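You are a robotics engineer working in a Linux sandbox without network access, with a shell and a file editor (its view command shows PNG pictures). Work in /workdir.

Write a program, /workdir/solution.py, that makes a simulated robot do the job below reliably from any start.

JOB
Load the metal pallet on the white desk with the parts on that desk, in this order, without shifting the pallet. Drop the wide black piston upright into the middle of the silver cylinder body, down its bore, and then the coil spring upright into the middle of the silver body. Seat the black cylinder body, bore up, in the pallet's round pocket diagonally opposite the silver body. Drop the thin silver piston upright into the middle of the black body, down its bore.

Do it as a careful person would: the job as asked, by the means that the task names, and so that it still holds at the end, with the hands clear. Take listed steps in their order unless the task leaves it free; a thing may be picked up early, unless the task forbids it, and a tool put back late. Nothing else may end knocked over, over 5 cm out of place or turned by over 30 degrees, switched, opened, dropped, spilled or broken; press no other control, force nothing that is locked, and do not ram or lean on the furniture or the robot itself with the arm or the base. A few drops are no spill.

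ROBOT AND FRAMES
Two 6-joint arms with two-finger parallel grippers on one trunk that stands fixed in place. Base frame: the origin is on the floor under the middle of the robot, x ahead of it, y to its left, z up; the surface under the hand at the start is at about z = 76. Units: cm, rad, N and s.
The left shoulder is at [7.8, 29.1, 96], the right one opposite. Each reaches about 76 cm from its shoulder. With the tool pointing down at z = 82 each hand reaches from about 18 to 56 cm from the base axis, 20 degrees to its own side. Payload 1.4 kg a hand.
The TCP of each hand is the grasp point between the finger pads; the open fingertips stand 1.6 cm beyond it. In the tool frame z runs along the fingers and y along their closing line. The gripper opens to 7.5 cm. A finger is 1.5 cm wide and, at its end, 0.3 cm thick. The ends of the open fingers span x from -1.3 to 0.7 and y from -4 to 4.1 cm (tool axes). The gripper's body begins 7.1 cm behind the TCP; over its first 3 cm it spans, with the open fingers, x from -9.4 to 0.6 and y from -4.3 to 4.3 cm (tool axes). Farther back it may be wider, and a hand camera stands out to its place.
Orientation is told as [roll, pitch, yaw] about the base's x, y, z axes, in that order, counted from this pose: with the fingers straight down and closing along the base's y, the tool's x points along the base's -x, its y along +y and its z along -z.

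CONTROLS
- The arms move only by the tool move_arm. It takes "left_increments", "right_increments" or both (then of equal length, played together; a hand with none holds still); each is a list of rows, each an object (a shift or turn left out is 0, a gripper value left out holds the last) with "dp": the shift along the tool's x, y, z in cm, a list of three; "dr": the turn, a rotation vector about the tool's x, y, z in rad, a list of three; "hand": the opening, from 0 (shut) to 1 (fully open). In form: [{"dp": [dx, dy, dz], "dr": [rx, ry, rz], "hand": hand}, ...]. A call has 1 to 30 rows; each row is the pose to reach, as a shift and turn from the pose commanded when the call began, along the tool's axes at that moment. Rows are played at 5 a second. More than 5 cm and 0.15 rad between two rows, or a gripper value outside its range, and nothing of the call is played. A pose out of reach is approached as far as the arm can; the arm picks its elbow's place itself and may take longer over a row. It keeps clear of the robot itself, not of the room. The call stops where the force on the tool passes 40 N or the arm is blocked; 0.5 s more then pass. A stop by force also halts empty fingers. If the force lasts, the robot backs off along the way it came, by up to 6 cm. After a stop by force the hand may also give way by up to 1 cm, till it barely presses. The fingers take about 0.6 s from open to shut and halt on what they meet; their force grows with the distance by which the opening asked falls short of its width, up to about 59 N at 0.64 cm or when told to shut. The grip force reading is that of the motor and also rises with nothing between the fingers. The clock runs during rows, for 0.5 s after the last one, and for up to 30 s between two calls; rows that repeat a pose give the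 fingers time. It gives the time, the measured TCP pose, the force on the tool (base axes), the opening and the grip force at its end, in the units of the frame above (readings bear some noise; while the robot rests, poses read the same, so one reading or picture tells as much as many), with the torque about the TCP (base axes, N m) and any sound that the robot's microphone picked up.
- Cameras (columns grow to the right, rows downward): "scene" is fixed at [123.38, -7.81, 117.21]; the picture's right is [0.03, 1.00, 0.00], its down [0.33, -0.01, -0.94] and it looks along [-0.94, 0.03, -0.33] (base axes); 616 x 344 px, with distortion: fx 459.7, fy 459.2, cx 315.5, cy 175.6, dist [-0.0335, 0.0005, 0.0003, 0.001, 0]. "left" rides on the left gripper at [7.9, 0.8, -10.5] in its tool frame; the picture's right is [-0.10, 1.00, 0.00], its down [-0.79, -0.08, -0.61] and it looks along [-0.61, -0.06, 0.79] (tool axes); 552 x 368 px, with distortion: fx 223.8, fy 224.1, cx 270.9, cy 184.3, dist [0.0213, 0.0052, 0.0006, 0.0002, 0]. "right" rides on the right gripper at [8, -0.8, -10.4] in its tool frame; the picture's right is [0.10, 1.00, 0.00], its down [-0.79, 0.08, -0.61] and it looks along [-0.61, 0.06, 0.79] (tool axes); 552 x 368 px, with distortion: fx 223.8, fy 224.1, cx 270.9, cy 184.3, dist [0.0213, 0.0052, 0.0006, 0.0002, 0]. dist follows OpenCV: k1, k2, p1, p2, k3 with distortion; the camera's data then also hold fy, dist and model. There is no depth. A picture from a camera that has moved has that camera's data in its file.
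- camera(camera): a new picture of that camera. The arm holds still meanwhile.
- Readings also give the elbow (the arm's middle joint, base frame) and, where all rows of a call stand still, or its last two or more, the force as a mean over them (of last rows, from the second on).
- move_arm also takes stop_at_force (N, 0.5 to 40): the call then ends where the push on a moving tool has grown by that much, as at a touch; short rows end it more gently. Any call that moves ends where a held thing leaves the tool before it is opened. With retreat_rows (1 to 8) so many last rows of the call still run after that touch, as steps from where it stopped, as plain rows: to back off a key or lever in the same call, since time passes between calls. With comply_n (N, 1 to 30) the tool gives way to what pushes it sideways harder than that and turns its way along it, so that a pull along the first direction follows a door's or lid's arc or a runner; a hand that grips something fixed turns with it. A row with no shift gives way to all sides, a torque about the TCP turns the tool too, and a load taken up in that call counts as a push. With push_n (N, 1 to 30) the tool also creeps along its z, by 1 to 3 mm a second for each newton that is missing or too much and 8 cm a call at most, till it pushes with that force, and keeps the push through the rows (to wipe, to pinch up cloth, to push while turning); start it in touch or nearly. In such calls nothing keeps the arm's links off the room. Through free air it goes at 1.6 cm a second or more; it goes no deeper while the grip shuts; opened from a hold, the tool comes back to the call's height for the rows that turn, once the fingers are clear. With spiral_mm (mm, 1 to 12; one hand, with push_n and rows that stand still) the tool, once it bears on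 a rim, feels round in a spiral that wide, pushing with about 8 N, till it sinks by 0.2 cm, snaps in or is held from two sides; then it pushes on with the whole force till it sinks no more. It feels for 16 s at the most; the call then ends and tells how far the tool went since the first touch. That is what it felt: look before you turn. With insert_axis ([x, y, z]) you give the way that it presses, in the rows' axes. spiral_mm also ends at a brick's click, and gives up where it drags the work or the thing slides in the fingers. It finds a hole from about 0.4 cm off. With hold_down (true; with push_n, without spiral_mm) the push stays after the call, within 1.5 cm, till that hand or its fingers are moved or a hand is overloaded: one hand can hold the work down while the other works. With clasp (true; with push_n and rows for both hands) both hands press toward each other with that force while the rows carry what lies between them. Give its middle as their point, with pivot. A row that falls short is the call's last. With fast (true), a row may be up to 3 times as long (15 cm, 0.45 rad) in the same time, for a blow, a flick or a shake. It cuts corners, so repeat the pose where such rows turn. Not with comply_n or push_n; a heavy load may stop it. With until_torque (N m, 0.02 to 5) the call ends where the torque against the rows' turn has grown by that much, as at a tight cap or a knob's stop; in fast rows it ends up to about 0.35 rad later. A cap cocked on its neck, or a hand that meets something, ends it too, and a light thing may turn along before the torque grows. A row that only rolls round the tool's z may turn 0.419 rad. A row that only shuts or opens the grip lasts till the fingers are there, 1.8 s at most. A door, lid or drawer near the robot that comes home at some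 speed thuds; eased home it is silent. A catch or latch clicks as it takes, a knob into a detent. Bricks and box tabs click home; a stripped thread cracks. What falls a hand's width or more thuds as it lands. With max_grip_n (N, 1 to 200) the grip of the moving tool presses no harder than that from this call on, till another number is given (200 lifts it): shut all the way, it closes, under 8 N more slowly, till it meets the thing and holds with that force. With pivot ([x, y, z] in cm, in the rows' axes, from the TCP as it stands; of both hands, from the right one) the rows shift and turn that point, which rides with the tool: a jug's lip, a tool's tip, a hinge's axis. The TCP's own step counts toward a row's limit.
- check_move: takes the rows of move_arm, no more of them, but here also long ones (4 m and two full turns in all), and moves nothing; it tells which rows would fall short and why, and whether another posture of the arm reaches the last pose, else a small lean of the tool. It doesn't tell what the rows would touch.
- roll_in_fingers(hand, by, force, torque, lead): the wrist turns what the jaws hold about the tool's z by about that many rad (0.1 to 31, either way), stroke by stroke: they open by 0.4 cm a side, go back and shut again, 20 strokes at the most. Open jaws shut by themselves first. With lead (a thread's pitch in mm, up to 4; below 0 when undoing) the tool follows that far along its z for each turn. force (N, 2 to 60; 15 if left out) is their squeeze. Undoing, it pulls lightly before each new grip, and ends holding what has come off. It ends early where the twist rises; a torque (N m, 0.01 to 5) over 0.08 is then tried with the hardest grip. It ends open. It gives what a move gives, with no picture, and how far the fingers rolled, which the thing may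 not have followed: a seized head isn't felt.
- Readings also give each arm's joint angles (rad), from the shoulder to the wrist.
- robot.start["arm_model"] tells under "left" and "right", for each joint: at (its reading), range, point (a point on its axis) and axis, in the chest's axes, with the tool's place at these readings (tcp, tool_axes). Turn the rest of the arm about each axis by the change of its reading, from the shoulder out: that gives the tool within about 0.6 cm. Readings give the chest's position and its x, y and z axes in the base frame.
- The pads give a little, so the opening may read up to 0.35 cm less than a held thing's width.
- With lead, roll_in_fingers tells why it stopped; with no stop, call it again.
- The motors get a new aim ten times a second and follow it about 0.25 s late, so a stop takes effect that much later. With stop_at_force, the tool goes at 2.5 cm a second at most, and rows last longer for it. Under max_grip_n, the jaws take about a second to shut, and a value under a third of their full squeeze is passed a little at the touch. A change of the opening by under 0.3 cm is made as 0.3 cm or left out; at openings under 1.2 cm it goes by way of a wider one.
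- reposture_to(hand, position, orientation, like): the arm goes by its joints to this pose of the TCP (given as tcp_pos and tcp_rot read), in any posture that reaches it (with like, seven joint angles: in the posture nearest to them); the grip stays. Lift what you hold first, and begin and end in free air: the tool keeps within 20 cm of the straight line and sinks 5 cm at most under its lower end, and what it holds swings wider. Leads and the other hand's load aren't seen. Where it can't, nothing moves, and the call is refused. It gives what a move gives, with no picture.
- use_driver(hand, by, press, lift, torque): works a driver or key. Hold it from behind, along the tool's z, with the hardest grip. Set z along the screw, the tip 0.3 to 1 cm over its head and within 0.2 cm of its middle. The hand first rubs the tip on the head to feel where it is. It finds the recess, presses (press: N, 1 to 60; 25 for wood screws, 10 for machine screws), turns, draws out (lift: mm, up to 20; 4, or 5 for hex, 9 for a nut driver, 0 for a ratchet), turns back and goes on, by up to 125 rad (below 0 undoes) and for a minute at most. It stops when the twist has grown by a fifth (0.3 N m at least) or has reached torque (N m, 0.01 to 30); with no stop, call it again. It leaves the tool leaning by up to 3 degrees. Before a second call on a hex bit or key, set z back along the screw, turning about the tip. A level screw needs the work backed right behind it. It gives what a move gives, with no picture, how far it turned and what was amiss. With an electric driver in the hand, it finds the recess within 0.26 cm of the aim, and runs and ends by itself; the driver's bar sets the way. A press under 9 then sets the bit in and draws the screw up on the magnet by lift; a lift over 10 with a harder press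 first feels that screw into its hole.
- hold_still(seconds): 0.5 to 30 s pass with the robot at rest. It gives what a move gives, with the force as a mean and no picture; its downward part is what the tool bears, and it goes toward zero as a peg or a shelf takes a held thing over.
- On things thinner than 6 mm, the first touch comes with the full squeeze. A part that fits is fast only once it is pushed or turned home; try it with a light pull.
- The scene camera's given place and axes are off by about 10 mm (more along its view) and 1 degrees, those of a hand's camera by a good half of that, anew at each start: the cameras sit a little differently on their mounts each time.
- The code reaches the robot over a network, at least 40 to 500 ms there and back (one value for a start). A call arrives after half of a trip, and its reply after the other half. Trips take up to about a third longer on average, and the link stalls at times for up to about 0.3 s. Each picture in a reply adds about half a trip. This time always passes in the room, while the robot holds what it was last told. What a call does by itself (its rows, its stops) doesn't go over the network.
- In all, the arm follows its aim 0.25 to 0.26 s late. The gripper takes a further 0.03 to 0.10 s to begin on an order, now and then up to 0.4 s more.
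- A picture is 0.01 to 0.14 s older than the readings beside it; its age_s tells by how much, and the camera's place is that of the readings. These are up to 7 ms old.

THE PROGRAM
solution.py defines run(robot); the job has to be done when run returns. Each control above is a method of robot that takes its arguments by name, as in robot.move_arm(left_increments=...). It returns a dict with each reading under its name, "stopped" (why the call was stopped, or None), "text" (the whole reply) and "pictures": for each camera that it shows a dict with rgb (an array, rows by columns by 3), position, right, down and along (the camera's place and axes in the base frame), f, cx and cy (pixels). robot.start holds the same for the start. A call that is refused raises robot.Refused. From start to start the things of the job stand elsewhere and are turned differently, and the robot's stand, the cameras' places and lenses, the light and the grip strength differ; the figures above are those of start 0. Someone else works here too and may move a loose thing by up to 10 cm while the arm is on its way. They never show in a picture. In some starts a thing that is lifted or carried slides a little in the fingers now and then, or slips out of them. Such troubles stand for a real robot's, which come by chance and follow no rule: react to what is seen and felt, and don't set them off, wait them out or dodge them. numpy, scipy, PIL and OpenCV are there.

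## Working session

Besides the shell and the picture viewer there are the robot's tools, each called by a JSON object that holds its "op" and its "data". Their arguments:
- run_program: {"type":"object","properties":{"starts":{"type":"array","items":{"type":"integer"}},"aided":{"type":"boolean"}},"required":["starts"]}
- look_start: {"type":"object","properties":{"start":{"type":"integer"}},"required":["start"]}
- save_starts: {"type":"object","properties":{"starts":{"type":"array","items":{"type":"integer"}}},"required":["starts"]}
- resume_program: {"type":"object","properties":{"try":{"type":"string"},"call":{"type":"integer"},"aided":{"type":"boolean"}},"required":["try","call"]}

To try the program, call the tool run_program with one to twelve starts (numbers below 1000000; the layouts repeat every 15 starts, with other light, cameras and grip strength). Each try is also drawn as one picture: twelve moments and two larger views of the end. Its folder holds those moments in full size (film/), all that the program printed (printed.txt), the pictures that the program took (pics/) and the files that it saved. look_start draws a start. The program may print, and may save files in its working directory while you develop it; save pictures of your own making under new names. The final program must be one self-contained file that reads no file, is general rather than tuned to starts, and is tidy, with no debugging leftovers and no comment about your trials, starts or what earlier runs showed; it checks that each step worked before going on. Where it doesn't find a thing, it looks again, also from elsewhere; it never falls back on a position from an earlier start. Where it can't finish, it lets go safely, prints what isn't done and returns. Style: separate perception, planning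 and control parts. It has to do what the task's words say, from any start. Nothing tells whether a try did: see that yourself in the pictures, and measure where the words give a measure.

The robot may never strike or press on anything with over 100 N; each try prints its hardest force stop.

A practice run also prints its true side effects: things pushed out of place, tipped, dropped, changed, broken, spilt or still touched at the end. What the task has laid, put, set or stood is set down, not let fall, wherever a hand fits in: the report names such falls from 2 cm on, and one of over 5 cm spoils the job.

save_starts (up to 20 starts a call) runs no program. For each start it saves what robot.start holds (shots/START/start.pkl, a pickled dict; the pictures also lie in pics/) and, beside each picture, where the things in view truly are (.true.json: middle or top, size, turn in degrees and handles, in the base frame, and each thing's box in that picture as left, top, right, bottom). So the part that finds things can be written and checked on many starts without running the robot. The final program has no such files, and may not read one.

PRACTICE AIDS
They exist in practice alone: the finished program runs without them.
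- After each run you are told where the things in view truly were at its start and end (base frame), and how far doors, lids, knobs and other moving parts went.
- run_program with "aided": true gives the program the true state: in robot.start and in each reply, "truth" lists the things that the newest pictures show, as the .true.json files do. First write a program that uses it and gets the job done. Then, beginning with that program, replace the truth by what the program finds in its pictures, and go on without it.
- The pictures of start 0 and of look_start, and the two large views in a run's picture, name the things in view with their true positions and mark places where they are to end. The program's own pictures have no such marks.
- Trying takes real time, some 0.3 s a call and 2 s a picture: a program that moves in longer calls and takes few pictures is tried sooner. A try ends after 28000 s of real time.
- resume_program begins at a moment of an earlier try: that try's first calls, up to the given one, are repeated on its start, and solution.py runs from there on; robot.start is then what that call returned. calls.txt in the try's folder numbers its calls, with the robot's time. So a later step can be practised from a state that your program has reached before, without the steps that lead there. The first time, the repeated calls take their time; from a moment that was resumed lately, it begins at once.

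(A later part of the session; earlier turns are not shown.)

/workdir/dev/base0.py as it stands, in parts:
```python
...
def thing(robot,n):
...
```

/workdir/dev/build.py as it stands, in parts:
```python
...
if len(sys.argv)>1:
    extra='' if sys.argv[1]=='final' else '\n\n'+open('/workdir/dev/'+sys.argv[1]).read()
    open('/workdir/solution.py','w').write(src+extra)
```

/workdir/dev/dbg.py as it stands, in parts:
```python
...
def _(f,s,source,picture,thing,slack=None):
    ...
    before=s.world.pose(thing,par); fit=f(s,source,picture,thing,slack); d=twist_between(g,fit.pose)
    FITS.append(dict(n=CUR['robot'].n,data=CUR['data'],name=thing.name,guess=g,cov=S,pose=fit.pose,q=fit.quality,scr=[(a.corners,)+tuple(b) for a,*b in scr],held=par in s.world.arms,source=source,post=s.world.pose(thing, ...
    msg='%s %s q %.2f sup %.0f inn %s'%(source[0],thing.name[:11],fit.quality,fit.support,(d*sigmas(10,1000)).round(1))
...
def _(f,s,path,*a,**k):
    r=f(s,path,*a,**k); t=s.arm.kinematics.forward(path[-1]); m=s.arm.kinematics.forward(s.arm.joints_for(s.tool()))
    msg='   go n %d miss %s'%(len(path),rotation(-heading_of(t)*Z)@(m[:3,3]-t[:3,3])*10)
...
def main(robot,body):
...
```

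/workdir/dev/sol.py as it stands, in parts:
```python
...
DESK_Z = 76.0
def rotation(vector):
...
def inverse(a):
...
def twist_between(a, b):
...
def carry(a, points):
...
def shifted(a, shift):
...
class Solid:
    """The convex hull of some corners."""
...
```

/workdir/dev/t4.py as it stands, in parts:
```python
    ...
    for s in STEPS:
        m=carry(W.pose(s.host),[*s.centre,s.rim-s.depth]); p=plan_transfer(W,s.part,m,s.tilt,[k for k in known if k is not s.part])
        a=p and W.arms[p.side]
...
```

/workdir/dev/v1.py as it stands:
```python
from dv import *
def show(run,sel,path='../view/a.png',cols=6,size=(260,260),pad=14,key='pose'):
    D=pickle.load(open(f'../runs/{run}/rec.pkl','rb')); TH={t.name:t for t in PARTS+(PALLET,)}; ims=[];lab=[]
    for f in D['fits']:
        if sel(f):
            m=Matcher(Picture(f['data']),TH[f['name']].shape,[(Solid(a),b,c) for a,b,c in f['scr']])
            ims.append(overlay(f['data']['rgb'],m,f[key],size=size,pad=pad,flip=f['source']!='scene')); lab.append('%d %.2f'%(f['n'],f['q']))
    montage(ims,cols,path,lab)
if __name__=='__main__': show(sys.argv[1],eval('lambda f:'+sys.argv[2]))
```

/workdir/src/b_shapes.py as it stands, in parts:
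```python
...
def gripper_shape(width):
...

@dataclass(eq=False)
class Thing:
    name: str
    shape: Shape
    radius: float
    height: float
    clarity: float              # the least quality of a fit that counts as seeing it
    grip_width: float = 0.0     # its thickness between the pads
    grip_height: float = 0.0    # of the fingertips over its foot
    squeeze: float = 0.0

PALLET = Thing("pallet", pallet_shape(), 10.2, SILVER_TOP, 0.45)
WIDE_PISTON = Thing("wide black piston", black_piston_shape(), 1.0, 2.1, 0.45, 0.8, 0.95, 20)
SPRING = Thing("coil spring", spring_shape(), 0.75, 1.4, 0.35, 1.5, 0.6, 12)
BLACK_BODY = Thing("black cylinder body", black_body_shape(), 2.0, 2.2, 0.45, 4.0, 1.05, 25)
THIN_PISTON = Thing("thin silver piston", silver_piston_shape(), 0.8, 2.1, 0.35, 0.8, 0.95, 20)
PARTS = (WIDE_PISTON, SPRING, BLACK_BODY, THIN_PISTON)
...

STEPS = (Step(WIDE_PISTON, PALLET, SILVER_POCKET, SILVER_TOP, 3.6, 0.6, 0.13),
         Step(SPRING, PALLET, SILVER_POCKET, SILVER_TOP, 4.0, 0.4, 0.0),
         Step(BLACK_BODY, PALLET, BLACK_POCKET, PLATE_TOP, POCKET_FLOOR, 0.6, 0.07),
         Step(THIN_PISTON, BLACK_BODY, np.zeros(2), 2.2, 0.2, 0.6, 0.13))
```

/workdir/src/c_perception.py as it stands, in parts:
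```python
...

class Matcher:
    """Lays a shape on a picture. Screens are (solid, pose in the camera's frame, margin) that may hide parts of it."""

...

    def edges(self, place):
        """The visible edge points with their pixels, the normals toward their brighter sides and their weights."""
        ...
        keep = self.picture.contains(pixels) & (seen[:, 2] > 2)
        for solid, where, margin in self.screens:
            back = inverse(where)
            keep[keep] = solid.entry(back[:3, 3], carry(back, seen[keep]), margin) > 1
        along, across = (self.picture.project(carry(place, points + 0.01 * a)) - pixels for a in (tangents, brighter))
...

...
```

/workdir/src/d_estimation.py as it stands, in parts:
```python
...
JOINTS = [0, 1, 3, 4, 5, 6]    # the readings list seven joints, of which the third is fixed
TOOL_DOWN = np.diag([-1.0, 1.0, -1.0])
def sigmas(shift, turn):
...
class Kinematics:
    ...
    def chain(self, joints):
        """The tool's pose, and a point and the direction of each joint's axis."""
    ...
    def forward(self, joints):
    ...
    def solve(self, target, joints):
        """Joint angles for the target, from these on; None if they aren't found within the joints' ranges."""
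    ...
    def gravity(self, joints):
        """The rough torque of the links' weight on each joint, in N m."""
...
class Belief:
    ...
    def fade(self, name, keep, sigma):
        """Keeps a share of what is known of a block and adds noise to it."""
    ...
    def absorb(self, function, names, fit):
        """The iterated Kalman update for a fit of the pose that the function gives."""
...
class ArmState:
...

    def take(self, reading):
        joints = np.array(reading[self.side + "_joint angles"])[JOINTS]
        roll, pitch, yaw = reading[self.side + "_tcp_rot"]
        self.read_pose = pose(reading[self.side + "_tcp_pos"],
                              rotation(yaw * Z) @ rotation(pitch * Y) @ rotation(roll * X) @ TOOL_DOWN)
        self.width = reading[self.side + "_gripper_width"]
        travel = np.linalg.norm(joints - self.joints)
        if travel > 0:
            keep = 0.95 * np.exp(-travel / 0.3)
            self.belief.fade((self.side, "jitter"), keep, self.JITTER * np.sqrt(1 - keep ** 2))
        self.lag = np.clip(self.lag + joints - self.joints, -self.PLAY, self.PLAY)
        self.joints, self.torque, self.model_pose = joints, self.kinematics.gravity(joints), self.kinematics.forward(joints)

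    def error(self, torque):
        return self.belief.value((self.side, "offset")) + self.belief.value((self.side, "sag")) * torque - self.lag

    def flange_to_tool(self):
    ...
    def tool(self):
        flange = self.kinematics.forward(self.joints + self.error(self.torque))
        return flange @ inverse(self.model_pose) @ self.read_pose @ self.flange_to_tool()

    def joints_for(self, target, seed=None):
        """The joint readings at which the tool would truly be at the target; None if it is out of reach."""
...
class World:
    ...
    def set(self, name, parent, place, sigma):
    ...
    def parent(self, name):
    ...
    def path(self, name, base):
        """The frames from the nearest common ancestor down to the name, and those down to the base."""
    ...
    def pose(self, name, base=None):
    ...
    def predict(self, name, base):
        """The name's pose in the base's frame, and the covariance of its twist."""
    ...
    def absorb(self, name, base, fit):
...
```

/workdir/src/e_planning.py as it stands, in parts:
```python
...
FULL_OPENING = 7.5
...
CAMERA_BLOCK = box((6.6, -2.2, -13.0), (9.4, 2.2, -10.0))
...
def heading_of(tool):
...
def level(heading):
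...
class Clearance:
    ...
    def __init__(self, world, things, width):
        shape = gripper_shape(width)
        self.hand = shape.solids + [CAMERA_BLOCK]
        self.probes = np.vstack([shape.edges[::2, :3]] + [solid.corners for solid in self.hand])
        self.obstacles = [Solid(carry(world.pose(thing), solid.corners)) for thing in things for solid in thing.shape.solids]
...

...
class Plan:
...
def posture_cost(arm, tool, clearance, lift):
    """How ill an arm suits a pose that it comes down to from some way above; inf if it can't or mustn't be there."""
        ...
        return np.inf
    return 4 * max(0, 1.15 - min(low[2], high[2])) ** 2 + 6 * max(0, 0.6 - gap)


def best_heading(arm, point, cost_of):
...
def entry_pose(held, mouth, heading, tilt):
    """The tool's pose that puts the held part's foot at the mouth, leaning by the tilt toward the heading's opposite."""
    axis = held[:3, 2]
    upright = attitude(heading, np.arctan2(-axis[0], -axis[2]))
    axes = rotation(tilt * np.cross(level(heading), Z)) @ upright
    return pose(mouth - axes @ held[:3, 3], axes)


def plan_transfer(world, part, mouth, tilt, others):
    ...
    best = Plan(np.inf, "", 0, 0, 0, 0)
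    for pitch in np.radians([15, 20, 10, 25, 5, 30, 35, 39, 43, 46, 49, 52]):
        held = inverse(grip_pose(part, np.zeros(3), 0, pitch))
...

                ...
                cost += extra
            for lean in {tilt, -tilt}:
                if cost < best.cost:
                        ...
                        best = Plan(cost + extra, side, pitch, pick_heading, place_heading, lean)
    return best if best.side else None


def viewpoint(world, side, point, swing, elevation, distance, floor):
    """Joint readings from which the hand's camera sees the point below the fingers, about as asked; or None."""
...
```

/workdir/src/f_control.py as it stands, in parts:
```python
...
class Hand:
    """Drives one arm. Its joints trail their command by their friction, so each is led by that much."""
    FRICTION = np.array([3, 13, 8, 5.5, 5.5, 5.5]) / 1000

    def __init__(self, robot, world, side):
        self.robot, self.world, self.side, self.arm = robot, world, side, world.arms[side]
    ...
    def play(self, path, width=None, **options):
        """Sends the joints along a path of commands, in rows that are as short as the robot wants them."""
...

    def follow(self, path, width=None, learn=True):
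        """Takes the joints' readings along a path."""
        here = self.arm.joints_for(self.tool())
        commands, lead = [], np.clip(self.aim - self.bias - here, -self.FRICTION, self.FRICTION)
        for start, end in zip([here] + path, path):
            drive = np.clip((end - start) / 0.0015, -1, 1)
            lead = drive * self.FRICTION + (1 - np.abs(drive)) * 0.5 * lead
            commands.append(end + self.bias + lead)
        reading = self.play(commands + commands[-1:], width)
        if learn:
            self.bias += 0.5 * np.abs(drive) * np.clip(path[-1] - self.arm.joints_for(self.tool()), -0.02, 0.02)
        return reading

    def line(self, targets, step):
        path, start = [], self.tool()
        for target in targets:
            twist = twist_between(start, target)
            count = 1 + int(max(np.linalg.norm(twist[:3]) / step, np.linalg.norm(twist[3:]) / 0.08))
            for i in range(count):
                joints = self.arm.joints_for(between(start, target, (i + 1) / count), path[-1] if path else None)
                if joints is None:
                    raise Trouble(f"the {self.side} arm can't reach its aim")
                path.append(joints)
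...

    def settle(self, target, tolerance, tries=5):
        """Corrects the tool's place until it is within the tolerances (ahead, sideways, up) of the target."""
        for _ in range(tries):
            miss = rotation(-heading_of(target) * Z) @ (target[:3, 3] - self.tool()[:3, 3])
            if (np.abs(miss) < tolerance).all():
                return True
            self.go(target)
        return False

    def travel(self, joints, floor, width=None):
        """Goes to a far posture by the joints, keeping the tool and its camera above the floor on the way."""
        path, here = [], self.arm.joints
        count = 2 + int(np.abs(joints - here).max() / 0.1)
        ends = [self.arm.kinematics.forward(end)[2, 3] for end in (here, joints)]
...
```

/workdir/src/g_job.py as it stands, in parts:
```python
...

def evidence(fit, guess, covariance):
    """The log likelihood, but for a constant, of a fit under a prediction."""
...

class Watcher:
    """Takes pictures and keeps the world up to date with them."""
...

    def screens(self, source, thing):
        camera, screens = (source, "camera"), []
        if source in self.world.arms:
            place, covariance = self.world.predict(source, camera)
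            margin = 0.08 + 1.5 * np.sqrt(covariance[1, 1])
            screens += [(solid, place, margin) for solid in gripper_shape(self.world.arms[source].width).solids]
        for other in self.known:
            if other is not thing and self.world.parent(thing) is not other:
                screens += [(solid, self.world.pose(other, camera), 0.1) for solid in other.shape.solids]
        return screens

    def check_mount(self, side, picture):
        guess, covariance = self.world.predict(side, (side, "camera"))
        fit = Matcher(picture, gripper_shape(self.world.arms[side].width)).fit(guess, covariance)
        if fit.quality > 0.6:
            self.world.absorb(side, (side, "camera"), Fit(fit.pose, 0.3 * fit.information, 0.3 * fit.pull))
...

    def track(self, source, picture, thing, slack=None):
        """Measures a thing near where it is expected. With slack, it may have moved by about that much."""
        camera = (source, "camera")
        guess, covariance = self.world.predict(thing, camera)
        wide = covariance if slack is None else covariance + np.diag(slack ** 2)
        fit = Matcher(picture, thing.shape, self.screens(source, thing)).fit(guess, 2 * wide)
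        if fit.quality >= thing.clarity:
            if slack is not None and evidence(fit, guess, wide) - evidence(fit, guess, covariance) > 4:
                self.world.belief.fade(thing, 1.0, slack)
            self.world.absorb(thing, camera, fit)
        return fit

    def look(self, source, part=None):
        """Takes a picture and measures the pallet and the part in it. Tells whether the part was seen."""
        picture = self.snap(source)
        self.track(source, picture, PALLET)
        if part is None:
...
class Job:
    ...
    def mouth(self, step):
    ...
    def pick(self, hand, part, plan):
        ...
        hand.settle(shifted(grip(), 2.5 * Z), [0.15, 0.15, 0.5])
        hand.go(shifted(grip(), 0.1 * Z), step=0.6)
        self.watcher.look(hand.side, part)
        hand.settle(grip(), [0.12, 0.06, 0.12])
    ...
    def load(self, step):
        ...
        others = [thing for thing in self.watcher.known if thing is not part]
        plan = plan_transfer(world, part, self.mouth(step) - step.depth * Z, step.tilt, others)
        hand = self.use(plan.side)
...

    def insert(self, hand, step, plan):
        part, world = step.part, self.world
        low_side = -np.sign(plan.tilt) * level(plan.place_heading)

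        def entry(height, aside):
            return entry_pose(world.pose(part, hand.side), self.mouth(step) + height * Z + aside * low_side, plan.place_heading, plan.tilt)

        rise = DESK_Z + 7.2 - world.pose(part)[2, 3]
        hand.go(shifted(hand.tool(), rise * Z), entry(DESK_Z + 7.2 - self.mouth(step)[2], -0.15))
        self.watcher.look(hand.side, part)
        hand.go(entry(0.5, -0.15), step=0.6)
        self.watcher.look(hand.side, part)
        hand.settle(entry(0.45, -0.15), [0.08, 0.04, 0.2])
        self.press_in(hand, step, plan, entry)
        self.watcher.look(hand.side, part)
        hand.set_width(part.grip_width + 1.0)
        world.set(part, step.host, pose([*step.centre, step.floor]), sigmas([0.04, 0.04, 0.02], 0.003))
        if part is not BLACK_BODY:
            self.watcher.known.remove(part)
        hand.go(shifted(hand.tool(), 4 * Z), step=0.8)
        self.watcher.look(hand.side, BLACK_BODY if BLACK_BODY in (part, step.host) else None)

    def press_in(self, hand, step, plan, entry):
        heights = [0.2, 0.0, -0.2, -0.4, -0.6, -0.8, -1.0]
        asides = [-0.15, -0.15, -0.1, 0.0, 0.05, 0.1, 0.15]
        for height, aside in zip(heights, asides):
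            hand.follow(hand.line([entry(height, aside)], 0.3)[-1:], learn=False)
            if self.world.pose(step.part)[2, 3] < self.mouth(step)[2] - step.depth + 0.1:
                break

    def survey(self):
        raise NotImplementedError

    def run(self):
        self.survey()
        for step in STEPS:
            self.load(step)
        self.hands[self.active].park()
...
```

View /workdir/view/a.png

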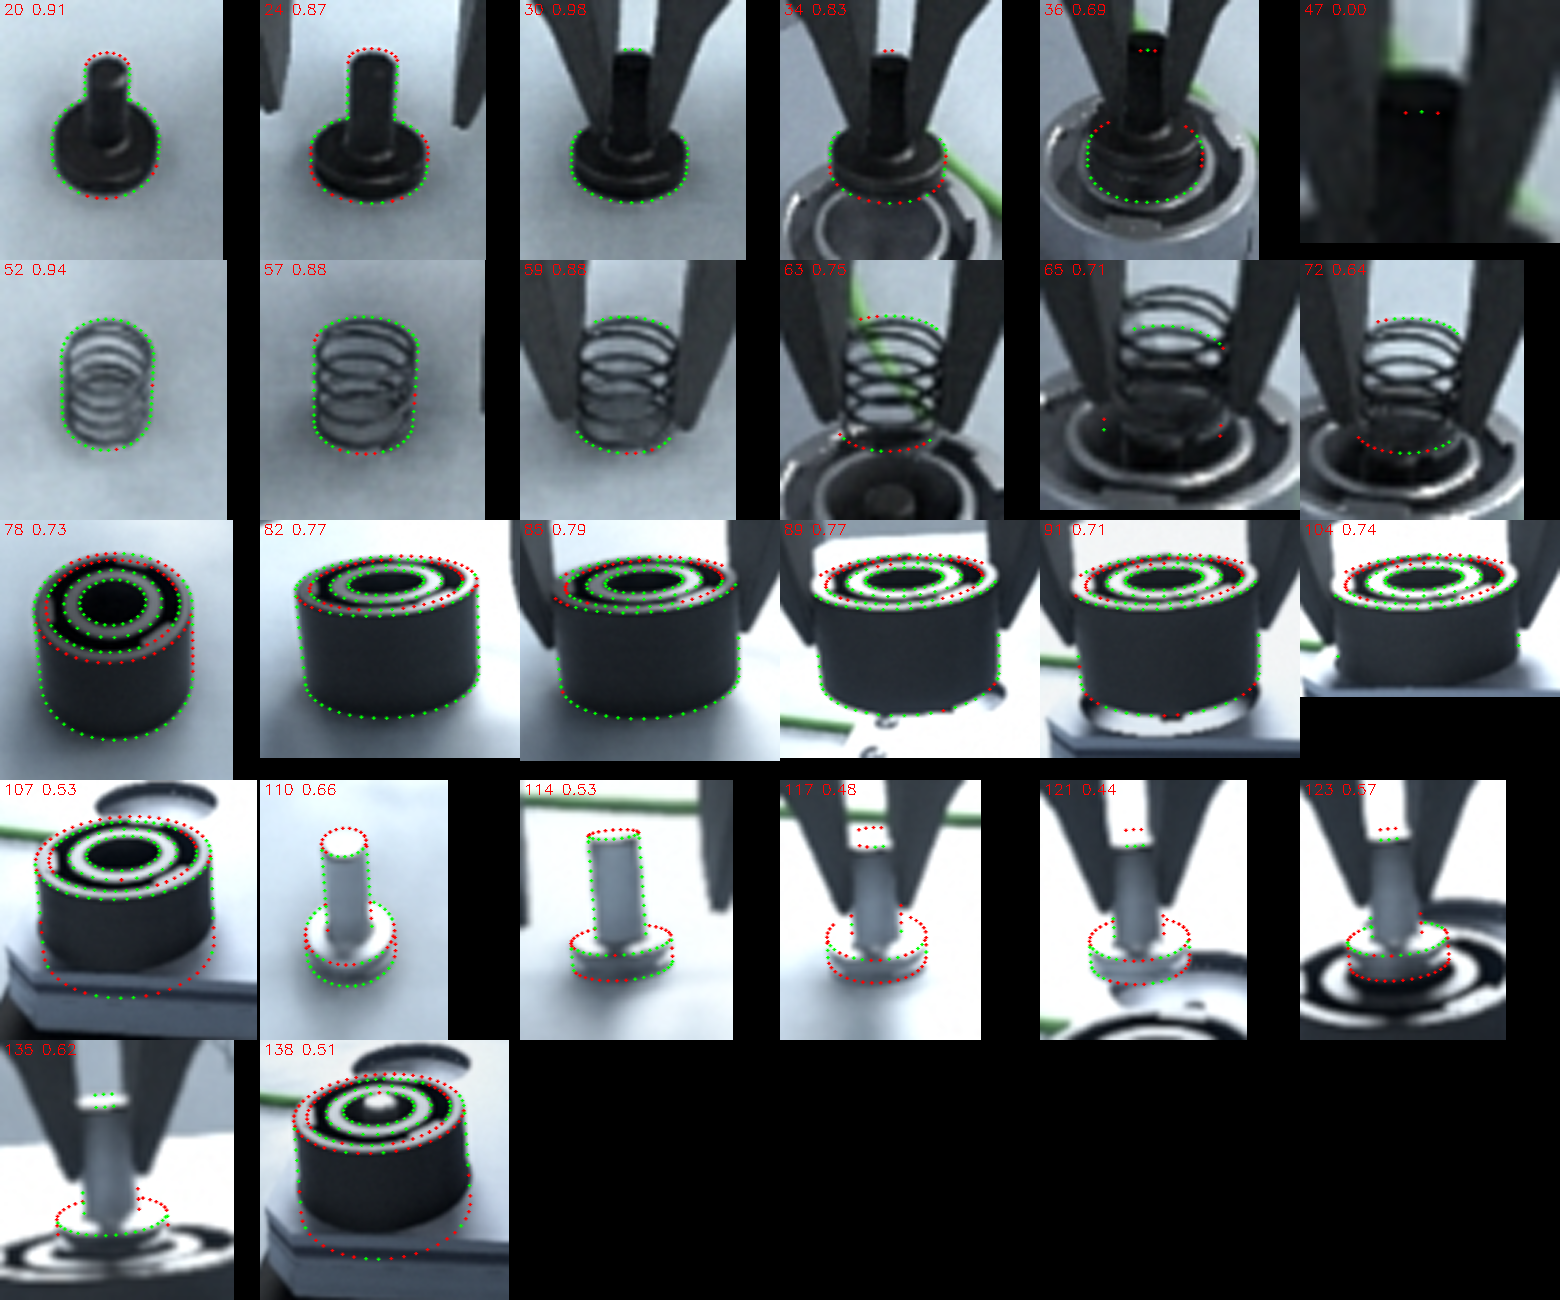

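```bash
cd /workdir/src; python - <<'E'
def sub(fn,a,b):
    s=open(fn).read(); assert s.count(a)==1,(fn,a,s.count(a)); open(fn,'w').write(s.replace(a,b))
def between(fn,a,b,new):
    s=open(fn).read(); i=s.index(a); j=s.index(b,i) if b else len(s); open(fn,'w').write(s[:i]+new+s[j:])
f='d_estimation.py'
between(f,'    def take(self, reading):','    def error(','''    def take(self, reading):
        roll, pitch, yaw = reading[self.side + "_tcp_rot"]
        self.read_pose = pose(reading[self.side + "_tcp_pos"],
                              rotation(yaw * Z) @ rotation(pitch * Y) @ rotation(roll * X) @ TOOL_DOWN)
        self.width = reading[self.side + "_gripper_width"]
        rounded = np.array(reading[self.side + "_joint angles"])[JOINTS]
        joints = self.kinematics.solve(self.read_pose, rounded)    # the pose is read more finely than the joints
        joints = rounded if joints is None else joints
        travel = np.linalg.norm(joints - self.joints)
        if travel > 0.002:
            keep = 0.95 * np.exp(-travel / 0.3)
            self.belief.fade((self.side, "jitter"), keep, self.JITTER * np.sqrt(1 - keep ** 2))
        self.lag = np.clip(self.lag + joints - self.joints, -self.PLAY, self.PLAY)
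        self.joints, self.torque = joints, self.kinematics.gravity(joints)

''')
sub(f,'''        flange = self.kinematics.forward(self.joints + self.error(self.torque))
        return flange @ inverse(self.model_pose) @ self.read_pose @ self.flange_to_tool()''','''        return self.kinematics.forward(self.joints + self.error(self.torque)) @ self.flange_to_tool()''')
f='c_perception.py'
sub(f,'''    """Lays a shape on a picture. Screens are (solid, pose in the camera's frame, margin) that may hide parts of it."""''','''    """Lays a shape on a picture, leaving out the edges that the screens spoil."""''')
sub(f,'''        for solid, where, margin in self.screens:
            back = inverse(where)
            keep[keep] = solid.entry(back[:3, 3], carry(back, seen[keep]), margin) > 1''','''        for screen in self.screens:
            back = inverse(screen.pose)
            entry = screen.solid.entry(back[:3, 3], carry(back, seen[keep]), screen.margin)
            keep[keep] = np.isinf(entry) if screen.backdrop else entry > 1''')
sub(f,'''class Matcher:''','''@dataclass
class Screen:
    """A solid that hides edges behind it. A backdrop also confuses the edges that are seen against it."""
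    solid: Solid
    pose: np.ndarray
    margin: float
    backdrop: bool = False


class Matcher:''')
f='e_planning.py'
sub(f,'''        self.hand = shape.solids + [CAMERA_BLOCK]
        self.probes = np.vstack([shape.edges[::2, :3]] + [solid.corners for solid in self.hand])''','''        self.hand = shape.solids + [CAMERA_BLOCK]
        self.probes = np.vstack([shape.edges[::2, :3]] + [solid.corners for solid in self.hand])''')
sub(f,"6 * max(0, 0.6 - gap)","6 * max(0, 0.5 - gap)")
sub(f,'''leaning by the tilt toward the heading's opposite."""''','''with its far edge lowered by the tilt."""''')
sub(f,"rotation(tilt * np.cross(level(heading), Z))","rotation(tilt * np.cross(Z, level(heading)))")
sub(f,"[15, 20, 10, 25, 5, 30, 35, 39, 43, 46, 49, 52]","[20, 25, 15, 30, 35, 39, 43, 46, 49, 52, 54]")
between(f,"            for lean in {tilt, -tilt}:","    return best if best.side",'''            for lean in sorted({tilt, 0.65 * tilt, 0.3 * tilt}, reverse=True):
                so_far = cost + 12 * (tilt - lean)
                if so_far < best.cost:
                    extra, place_heading = best_heading(arm, mouth, lambda heading: posture_cost(
                        arm, entry_pose(held, mouth, heading, lean), placing, 3.0))
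                    if so_far + extra < best.cost:
                        best = Plan(so_far + extra, side, pitch, pick_heading, place_heading, lean)
''')
f='f_control.py'
between(f,"    def follow(","    def line(",'''    def follow(self, path, width=None, learn=True):
        """Takes the joints' readings along a path. A joint that has nowhere to go keeps its command."""
        commands, command = [], self.aim
        for start, end in zip([self.arm.joints] + path, path):
            drive = np.clip((end - start) / self.NOTICEABLE, -1, 1) ** 3
            command = command + np.abs(drive) * (end + self.bias + np.sign(drive) * self.FRICTION - command)
            commands.append(command)
        reading = self.play(commands + commands[-1:], width)
        if learn:
            self.bias += 0.5 * np.abs(drive) * np.clip(path[-1] - self.arm.joints, -0.02, 0.02)
        return reading

    def nudge(self, shift, tilt=0.0, learn=True):
        """A short move. It leaves the base joint alone, since that one has the most play."""
        tool, points, axes = self.arm.kinematics.chain(self.arm.joints + self.arm.error(self.arm.torque))
        rates = np.c_[np.cross(axes, tool[:3, 3] + 2 * tool[:3, 2] - points), axes @ tool[:3, 1]]
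        step = np.zeros(6)
        step[1:5] = np.linalg.solve(rates[1:5].T, np.r_[shift, tilt])
        count = 1 + int(np.linalg.norm(shift) / 0.5)
        return self.follow([self.arm.joints + step * (i + 1) / count for i in range(count)], learn=learn)

''')
sub(f,'''    FRICTION = np.array([3, 13, 8, 5.5, 5.5, 5.5]) / 1000
''','''    FRICTION = np.array([3, 13, 8, 5.5, 5.5, 5.5]) / 1000
    NOTICEABLE = np.array([1, 1.5, 1.5, 2, 2, 2]) / 1000
''')
between(f,"    def settle(","    def travel(",'''    def settle(self, target, tolerance, tries=5):
        """Corrects the fingertips' place until it is within the tolerances (ahead, sideways, up) of the target's."""
        for _ in range(tries):
            miss = carry(target, 2 * Z) - carry(self.tool(), 2 * Z)
            if (np.abs(rotation(-heading_of(target) * Z) @ miss) < tolerance).all():
                return True
            if np.linalg.norm(miss[:2]) > 0.6:
                self.go(target)
            else:
                self.nudge(miss, twist_between(self.tool(), target)[4])
        return False

''')
f='g_job.py'
between(f,"def evidence(","class Watcher:","")
between(f,"    def screens(","    def check_mount(",'''    def screens(self, source, thing):
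        camera, screens = (source, "camera"), []
        held = self.world.parent(thing) in self.world.arms
        if source in self.world.arms:
            place, covariance = self.world.predict(source, camera)
            margin = 0.05 + 1.5 * np.sqrt(covariance[1, 1])
            fingers = gripper_shape(self.world.arms[source].width).solids
            screens += [Screen(solid, place, margin, backdrop=True) for solid in fingers]
        for other in self.known:
            if other is not thing:
                screens += [Screen(solid, self.world.pose(other, camera), 0.1, held and solid is other.shape.solids[-1])
                            for solid in other.shape.solids]
        return screens

''')
between(f,"    def track(","    def look(",'''    def track(self, source, picture, thing, slack=None):
        """Measures a thing near where it is expected. With slack, it may have moved by about that much."""
        camera = (source, "camera")
        guess, covariance = self.world.predict(thing, camera)
        matcher = Matcher(picture, thing.shape, self.screens(source, thing))
        fit = matcher.fit(guess, 2 * covariance)
        if slack is not None and fit.quality < 0.85:
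            other = matcher.fit(guess, 2 * covariance + np.diag(slack ** 2))
            if other.quality > max(fit.quality + 0.15, thing.clarity) and other.support > 0.7 * fit.support:
                self.world.belief.fade(thing, 1.0, slack)
                fit = other
        if fit.quality >= thing.clarity:
            self.world.absorb(thing, camera, fit)
        return fit

''')
sub(f,"self.mouth(step) - step.depth * Z, step.tilt","self.mouth(step), step.tilt")
sub(f,'''        hand.go(shifted(grip(), 0.1 * Z), step=0.6)
''','''        hand.nudge(grip()[:3, 3] - hand.tool()[:3, 3], twist_between(hand.tool(), grip())[4])
''')
between(f,"    def insert(","    def survey(",'''    def insert(self, hand, step, plan):
        part, world = step.part, self.world
        ahead = level(plan.place_heading)
        back = 0.15 * (plan.tilt > 0)

        def entry(height):
            return entry_pose(world.pose(part, hand.side), self.mouth(step) + height * Z - back * ahead, plan.place_heading, plan.tilt)

        def offset():
            return world.pose(part)[:3, 3] - self.mouth(step)

        rise = DESK_Z + 7.2 - world.pose(part)[2, 3]
        hand.go(shifted(hand.tool(), rise * Z), entry(max(2.5, DESK_Z + 7.2 - self.mouth(step)[2])))
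        self.watcher.look(hand.side, part)
        hand.go(entry(0.7), step=0.6)
        self.watcher.look(hand.side, part)
        for _ in range(4):
            miss = -offset() - back * ahead + 0.45 * Z
            if (np.abs(rotation(-plan.place_heading * Z) @ miss) < [0.1, 0.04, 0.25]).all():
                break
            hand.nudge(miss)
        for height, aside in zip([0.0, -0.25, -0.5, -0.7, -0.9, -1.1, -1.3], [-1, -0.6, 0, 0.3, 0.6, 0.6, 0.6]):
            hand.nudge(height * Z + aside * back * ahead - offset(), learn=False)
            if offset()[2] < -step.depth + 0.15:
                break
        self.watcher.look(hand.side, part)
        hand.set_width(part.grip_width + 1.0)
        world.set(part, step.host, pose([*step.centre, step.floor]), sigmas([0.04, 0.04, 0.02], 0.003))
        if part is not BLACK_BODY:
            self.watcher.known.remove(part)
        hand.go(shifted(hand.tool(), 4 * Z), step=0.8)
        self.watcher.look(hand.side, BLACK_BODY if BLACK_BODY in (part, step.host) else None)
        joints = viewpoint(world, hand.side, self.mouth(step), 0, 1.05, 18, self.mouth(step)[2] + 5)
        hand.travel(joints, self.mouth(step)[2] + 5, FULL_OPENING)
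        self.watcher.look(hand.side, BLACK_BODY if BLACK_BODY in (part, step.host) else None)

''')
f='b_shapes.py'
sub(f,"2.1, 0.45, 0.8, 0.95, 20","2.1, 0.45, 0.8, 1.05, 20")
sub(f,"2.1, 0.35, 0.8, 0.95, 20","2.1, 0.35, 0.8, 1.05, 20")
sub(f,"SILVER_TOP, 3.6, 0.6,","SILVER_TOP, 3.75, 0.6,")
sub(f,"SILVER_TOP, 4.0, 0.4,","SILVER_TOP, 4.15, 0.4,")
sub(f,"2.2, 0.2, 0.6,","2.2, 0.3, 0.6,")
sub('../dev/dbg.py',"scr=[(a.corners,)+tuple(b) for a,*b in scr]","scr=[(a.solid.corners,a.pose,a.margin,a.backdrop) for a in scr]")
sub('../dev/dbg.py',"m=s.arm.kinematics.forward(s.arm.joints_for(s.tool()))","m=s.arm.read_pose")
sub('../dev/v1.py',"[(Solid(a),b,c) for a,b,c in f['scr']]","[Screen(Solid(a),*b) for a,*b in f['scr']]")
sub('../dev/t4.py',"s.rim-s.depth","s.rim")
E
cd ../dev; cat > x1.py <<'E'
Job.survey=aided_survey; CUR['g']=1; CUR['v']=0
class Quiet:
    def __init__(s): s.f=open('log.txt','w')
    def write(s,t): s.f.write(t); s.f.flush()
def P_(*a): print('[%d]'%CUR['robot'].n,*a,file=CUR.setdefault('out',None) or CUR.__setitem__('out',Quiet()) or CUR['out'])
def run(robot): main(robot,lambda r:Job(r).run())
E
python - <<'E'
s=open('build.py').read()
s=s.replace("open('/workdir/dev/'+sys.argv[1]).read()","open('/workdir/dev/dbg.py').read()+open('/workdir/dev/'+sys.argv[1]).read()")
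open('build.py','w').write(s)
E
python build.py x1.py; python t4.py
```

```text
0 r p39 t+7 h+0.0/+0.0 c0.40 | r p30 t+0 h+0.0/+0.0 c0.22 | l p39 t+4 h+0.0/+0.0 c0.38 | l p43 t+7 h+0.0/+0.0 c0.52 8s
1 r p46 t+7 h+0.0/+0.0 c0.72 | r p39 t+0 h+0.0/+0.0 c0.41 | r p54 t+4 h+0.0/+0.0 c2.06 | r p54 t+5 h+0.0/+0.0 c2.03 16s
2 r p46 t+7 h+0.0/+0.0 c0.63 | r p39 t+0 h+0.0/+0.0 c0.37 | l p54 t+4 h+0.0/+0.0 c1.04 | l p54 t+7 h+0.0/+0.0 c1.44 18s
3 r p54 t+7 h+0.0/+0.0 c1.31 | r p49 t+0 h+0.0/+0.0 c0.82 | l p54 t+4 h+0.0/+0.0 c1.05 | l p54 t+7 h+0.0/+0.0 c1.50 19s
4 r p49 t+7 h+0.0/+0.0 c0.86 | r p43 t+0 h+0.0/+0.0 c0.53 | l p54 t+4 h-0.4/+0.0 c2.39 | l p54 t+7 h+0.0/+0.0 c1.10 18s
5 r p25 t+7 h+0.0/+0.0 c0.11 | r p15 t+0 h+0.0/+0.0 c0.01 | l p43 t+4 h+0.0/+0.0 c0.50 | l p46 t+7 h+0.0/+0.0 c0.64 7s
6 r p52 t+7 h+0.0/+0.0 c0.90 | r p43 t+0 h+0.0/+0.0 c0.56 | r p54 t+3 h+0.0/+0.0 c1.86 | r p54 t+2 h+0.0/+0.0 c2.71 24s
7 r p35 t+7 h+0.0/+0.0 c0.27 | r p25 t+0 h+0.0/+0.0 c0.16 | l p43 t+4 h+0.0/+0.0 c0.60 | l p49 t+7 h+0.0/+0.0 c0.77 13s
8 r p20 t+7 h+0.0/+0.0 c0.04 | r p20 t+0 h-0.4/+0.2 c0.12 | l p39 t+4 h+0.0/+0.0 c0.48 | r p39 t+7 h+0.0/+0.0 c0.37 6s
9 r p46 t+7 h+0.0/+0.0 c0.62 | r p39 t+0 h+0.0/+0.0 c0.37 | l p54 t+4 h+0.0/+0.0 c1.01 | l p54 t+7 h+0.0/+0.0 c1.35 19s
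10 l p49 t+7 h+0.0/+0.0 c0.78 | r p30 t+0 h+0.0/+0.0 c0.20 | l p39 t+4 h+0.0/+0.0 c0.38 | l p43 t+7 h+0.0/+0.0 c0.52 9s
11 r p52 t+7 h+0.0/+0.0 c0.94 | r p43 t+0 h+0.0/+0.0 c0.61 | l p52 t+4 h+0.0/+0.0 c0.93 | l p54 t+7 h+0.0/+0.0 c1.18 19s
12 r p49 t+7 h+0.0/+0.0 c0.82 | r p43 t+0 h+0.0/+0.0 c0.51 | l p49 t+4 h+0.0/+0.0 c1.02 | l p49 t+7 h+0.0/+0.0 c0.80 12s
13 r p20 t+7 h+0.0/+0.0 c0.06 | r p35 t+0 h-0.7/+0.2 c0.49 | l p39 t+4 h+0.0/+0.0 c0.50 | r p39 t+7 h+0.0/+0.0 c0.38 7s
14 r p43 t+7 h+0.0/+0.0 c0.58 | r p35 t+0 h+0.0/+0.0 c0.36 | l p49 t+4 h+0.0/+0.0 c0.76 | l p52 t+7 h+0.0/+0.0 c0.95 12s
```

{"op": "run_program", "data": {"starts": [0,1,2,3,4,6], "aided": true}}

```text
start 0: the program ran to its end; ended at 231 s after 140 calls; force stops 0; side effects: none; picture: runs/009_start0/film.png
truly, at the start (base frame, cm): wide piston middle [41.9, -1.3, 77.0], turned -115.0 degrees; wide-bore cylinder body middle [56.0, -4.8, 80.7], turned 135.0 degrees; coil spring middle [47.4, 8.3, 76.7], turned 86.0 degrees; narrow-bore cylinder body middle [64.3, 21.2, 77.1], turned 5.0 degrees; pallet 04 front right pocket top [59.5, 8.0, 79.4], turned 135.0 degrees; thin piston middle [60.9, 15.6, 77.0], turned -168.0 degrees; enter key middle [40.6, -46.3, 78.5], slid to -0.0 (shut 0.0, open 0.2); laptop middle [44.7, -38.7, 77.2], turned -139.0 degrees; laptop lid middle [56.5, -52.3, 91.0], turned to 112.0 degrees (shut 0.0, open 130.0); workpiece pallet middle [57.8, 1.6, 78.0], turned 135.0 degrees; network plug middle [58.6, -23.8, 77.4], turned -139.0 degrees
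truly, at the end (base frame, cm): wide piston middle [56.0, -4.8, 80.8], turned -123.0 degrees; wide-bore cylinder body middle [56.0, -4.8, 80.7], turned 135.0 degrees; coil spring middle [56.0, -4.8, 80.9], turned 59.0 degrees; narrow-bore cylinder body middle [59.6, 8.0, 80.6], turned -7.0 degrees; pallet 04 front right pocket top [59.5, 8.0, 79.4], turned 135.0 degrees; thin piston middle [59.5, 8.0, 80.8], turned -168.0 degrees; laptop middle [44.7, -38.7, 77.2], turned -139.0 degrees; enter key middle [40.6, -46.3, 78.5], slid to -0.0 (shut 0.0, open 0.2); network plug middle [58.6, -23.8, 77.4], turned -139.0 degrees; laptop lid middle [56.5, -52.3, 91.0], turned to 112.0 degrees (shut 0.0, open 130.0); workpiece pallet middle [57.8, 1.6, 78.0], turned 135.0 degrees
truly, parts that move: enter key slides from 0 (shut) to 2 (open) mm: -0 at the start, -0 to -0 on the way, -0 at the end; laptop lid turns from 0 (shut) to 130 (open) degrees: 112 at the start, 112 to 112 on the way, 112 at the end

start 1: the program ran to its end; ended at 223 s after 139 calls; force stops 0; side effects: none; picture: runs/009_start1/film.png
truly, at the start (base frame, cm): wide piston middle [58.5, -3.1, 77.0], turned 90.0 degrees; wide-bore cylinder body middle [65.4, -21.2, 80.7], turned 135.0 degrees; coil spring middle [60.1, -7.6, 76.7], turned -56.0 degrees; narrow-bore cylinder body middle [67.7, 2.0, 77.1], turned 26.0 degrees; pallet 04 front right pocket top [68.9, -8.5, 79.4], turned 135.0 degrees; thin piston middle [63.4, -5.4, 77.0], turned 41.0 degrees; laptop middle [41.2, -42.3, 77.2], turned -139.0 degrees; network plug middle [55.0, -27.3, 77.4], turned -139.0 degrees; enter key middle [37.1, -49.8, 78.5], slid to -0.0 (shut 0.0, open 0.2); laptop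 lid middle [52.9, -55.8, 91.0], turned to 112.0 degrees (shut 0.0, open 130.0); workpiece pallet middle [67.2, -14.8, 78.0], turned 135.0 degrees
truly, at the end (base frame, cm): wide piston middle [65.4, -21.1, 80.8], turned 75.0 degrees; wide-bore cylinder body middle [65.4, -21.2, 80.7], turned 137.0 degrees; coil spring middle [65.4, -21.0, 80.9], turned -72.0 degrees; narrow-bore cylinder body middle [69.0, -8.5, 80.6], turned 19.0 degrees; pallet 04 front right pocket top [68.9, -8.5, 79.4], turned 135.0 degrees; thin piston middle [69.0, -8.4, 80.8], turned 23.0 degrees; laptop middle [41.2, -42.3, 77.2], turned -139.0 degrees; network plug middle [55.0, -27.3, 77.4], turned -139.0 degrees; enter key middle [37.1, -49.8, 78.5], slid to -0.0 (shut 0.0, open 0.2); laptop lid middle [52.9, -55.8, 91.0], turned to 112.0 degrees (shut 0.0, open 130.0); workpiece pallet middle [67.2, -14.9, 78.0], turned 135.0 degrees
truly, parts that move: enter key slides from 0 (shut) to 2 (open) mm: -0 at the start, -0 to -0 on the way, -0 at the end; laptop lid turns from 0 (shut) to 130 (open) degrees: 112 at the start, 112 to 112 on the way, 112 at the end

start 2: the program ran to its end; ended at 205 s after 141 calls; force stops 0; side effects: none; picture: runs/009_start2/film.png
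truly, at the start (base frame, cm): wide piston middle [48.2, -9.5, 77.0], turned -86.0 degrees; wide-bore cylinder body middle [61.6, -10.4, 80.7], turned 135.0 degrees; coil spring middle [56.6, -13.0, 76.7], turned -137.0 degrees; narrow-bore cylinder body middle [65.1, 20.1, 77.1], turned -157.0 degrees; pallet 04 front right pocket top [65.1, 2.4, 79.4], turned 135.0 degrees; thin piston middle [43.4, 3.5, 77.0], turned -95.0 degrees; laptop middle [44.7, -38.7, 77.2], turned -139.0 degrees; network plug middle [58.6, -23.8, 77.4], turned -139.0 degrees; enter key middle [40.6, -46.3, 78.5], slid to -0.0 (shut 0.0, open 0.2); workpiece pallet middle [63.4, -4.0, 78.0], turned 135.0 degrees
truly, at the end (base frame, cm): wide piston middle [61.8, -10.3, 80.8], turned -102.0 degrees; wide-bore cylinder body middle [61.7, -10.4, 80.7], turned 135.0 degrees; coil spring middle [62.3, -10.1, 82.6], turned -136.0 degrees; narrow-bore cylinder body middle [65.2, 2.4, 80.6], turned -171.0 degrees; pallet 04 front right pocket top [65.1, 2.4, 79.4], turned 135.0 degrees; thin piston middle [65.9, 2.1, 82.7], turned -86.0 degrees; laptop middle [44.7, -38.7, 77.2], turned -139.0 degrees; enter key middle [40.6, -46.3, 78.5], slid to -0.0 (shut 0.0, open 0.2); network plug middle [58.6, -23.8, 77.4], turned -139.0 degrees; laptop lid middle [56.5, -52.3, 91.0], turned to 112.0 degrees (shut 0.0, open 130.0); workpiece pallet middle [63.4, -4.0, 78.0], turned 135.0 degrees
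truly, parts that move: enter key slides from 0 (shut) to 2 (open) mm: -0 at the start, -0 to -0 on the way, -0 at the end; laptop lid turns from 0 (shut) to 130 (open) degrees: 112 at the start, 112 to 112 on the way, 112 at the end

start 3: the program ran to its end; ended at 201 s after 131 calls; force stops 0; side effects: none; picture: runs/009_start3/film.png
truly, at the start (base frame, cm): wide piston middle [53.0, 10.5, 77.0], turned 14.0 degrees; wide-bore cylinder body middle [64.8, -2.8, 80.7], turned 135.0 degrees; coil spring middle [44.6, 2.3, 76.7], turned 39.0 degrees; narrow-bore cylinder body middle [63.8, 21.2, 77.1], turned -102.0 degrees; pallet 04 front right pocket top [68.3, 10.0, 79.4], turned 135.0 degrees; thin piston middle [65.9, 14.8, 77.0], turned 122.0 degrees; laptop middle [44.7, -38.7, 77.2], turned -139.0 degrees; network plug middle [58.6, -23.8, 77.4], turned -139.0 degrees; workpiece pallet middle [66.5, 3.6, 78.0], turned 135.0 degrees
truly, at the end (base frame, cm): wide piston middle [64.8, -2.8, 80.8], turned -8.0 degrees; wide-bore cylinder body middle [64.7, -2.8, 80.7], turned 136.0 degrees; coil spring middle [64.9, -2.8, 80.9], turned 25.0 degrees; narrow-bore cylinder body middle [68.3, 10.0, 80.6], turned -111.0 degrees; pallet 04 front right pocket top [68.3, 10.0, 79.4], turned 135.0 degrees; thin piston middle [68.3, 10.0, 80.8], turned 142.0 degrees; laptop middle [44.7, -38.7, 77.2], turned -139.0 degrees; enter key middle [40.6, -46.3, 78.5], slid to -0.0 (shut 0.0, open 0.2); network plug middle [58.6, -23.8, 77.4], turned -139.0 degrees; laptop lid middle [56.5, -52.3, 91.0], turned to 112.0 degrees (shut 0.0, open 130.0)
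truly, parts that move: enter key slides from 0 (shut) to 2 (open) mm: -0 at the start, -0 to -0 on the way, -0 at the end; laptop lid turns from 0 (shut) to 130 (open) degrees: 112 at the start, 112 to 112 on the way, 112 at the end

start 4: the program ran to its end; ended at 234 s after 143 calls; force stops 0; side effects: spring tipped; body silver on the floor; body silver was pushed out of place; body silver was dropped, not set down; picture: runs/009_start4/film.png
truly, at the start (base frame, cm): wide piston middle [41.2, 2.5, 77.0], turned 174.0 degrees; wide-bore cylinder body middle [62.3, -5.3, 80.7], turned 135.0 degrees; coil spring middle [45.8, -5.7, 76.7], turned 162.0 degrees; narrow-bore cylinder body middle [72.6, 12.8, 77.1], turned -8.0 degrees; pallet 04 front right pocket top [65.8, 7.5, 79.4], turned 135.0 degrees; thin piston middle [59.5, 9.2, 77.0], turned 47.0 degrees; laptop middle [44.7, -38.7, 77.2], turned -139.0 degrees; network plug middle [58.6, -23.8, 77.4], turned -139.0 degrees; enter key middle [40.6, -46.3, 78.5], slid to -0.0 (shut 0.0, open 0.2); workpiece pallet middle [64.1, 1.1, 78.0], turned 135.0 degrees
truly, at the end (base frame, cm): wide piston middle [18.1, -22.6, 77.0], turned -35.0 degrees; coil spring middle [28.3, -22.0, 76.8], turned -126.0 degrees; narrow-bore cylinder body middle [65.7, 7.6, 80.6], turned 8.0 degrees; pallet 04 front right pocket top [65.8, 7.5, 79.4], turned 135.0 degrees; thin piston middle [65.8, 7.5, 80.8], turned 41.0 degrees; laptop middle [44.7, -38.7, 77.2], turned -139.0 degrees; enter key middle [40.6, -46.3, 78.5], slid to -0.0 (shut 0.0, open 0.2); network plug middle [58.6, -23.8, 77.4], turned -139.0 degrees; laptop lid middle [56.5, -52.3, 91.0], turned to 112.0 degrees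 (shut 0.0, open 130.0)
truly, parts that move: enter key slides from 0 (shut) to 2 (open) mm: -0 at the start, -0 to -0 on the way, -0 at the end; laptop lid turns from 0 (shut) to 130 (open) degrees: 112 at the start, 112 to 112 on the way, 112 at the end

start 6: the program ran to its end; ended at 222 s after 136 calls; force stops 0; side effects: none; picture: runs/009_start6/film.png
truly, at the start (base frame, cm): wide piston middle [47.7, -11.9, 77.0], turned 0.0 degrees; wide-bore cylinder body middle [67.6, -23.4, 80.7], turned 135.0 degrees; coil spring middle [49.5, -8.9, 76.7], turned 132.0 degrees; narrow-bore cylinder body middle [62.9, -5.4, 77.1], turned -28.0 degrees; pallet 04 front right pocket top [71.1, -10.6, 79.4], turned 135.0 degrees; thin piston middle [58.8, 3.7, 77.0], turned 60.0 degrees; laptop middle [41.2, -42.3, 77.2], turned -139.0 degrees; network plug middle [55.0, -27.3, 77.4], turned -139.0 degrees; enter key middle [37.1, -49.8, 78.5], slid to -0.0 (shut 0.0, open 0.2); laptop lid middle [52.9, -55.8, 91.0], turned to 112.0 degrees (shut 0.0, open 130.0); workpiece pallet middle [69.4, -17.0, 78.0], turned 135.0 degrees
truly, at the end (base frame, cm): wide piston middle [67.6, -23.4, 80.8], turned -7.0 degrees; wide-bore cylinder body middle [67.6, -23.4, 80.7], turned 131.0 degrees; coil spring middle [59.0, -10.2, 76.7], turned 129.0 degrees; narrow-bore cylinder body middle [71.2, -10.6, 80.6], turned -35.0 degrees; pallet 04 front right pocket top [71.1, -10.6, 79.4], turned 135.0 degrees; thin piston middle [71.8, -10.3, 82.7], turned 48.0 degrees; laptop middle [41.2, -42.3, 77.2], turned -139.0 degrees; network plug middle [55.0, -27.3, 77.4], turned -139.0 degrees; enter key middle [37.1, -49.8, 78.5], slid to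 -0.0 (shut 0.0, open 0.2); laptop lid middle [52.9, -55.8, 91.0], turned to 112.0 degrees (shut 0.0, open 130.0); workpiece pallet middle [69.4, -17.0, 78.0], turned 135.0 degrees
truly, parts that move: enter key slides from 0 (shut) to 2 (open) mm: -0 at the start, -0 to -0 on the way, -0 at the end; laptop lid turns from 0 (shut) to 130 (open) degrees: 112 at the start, 112 to 112 on the way, 112 at the end
```

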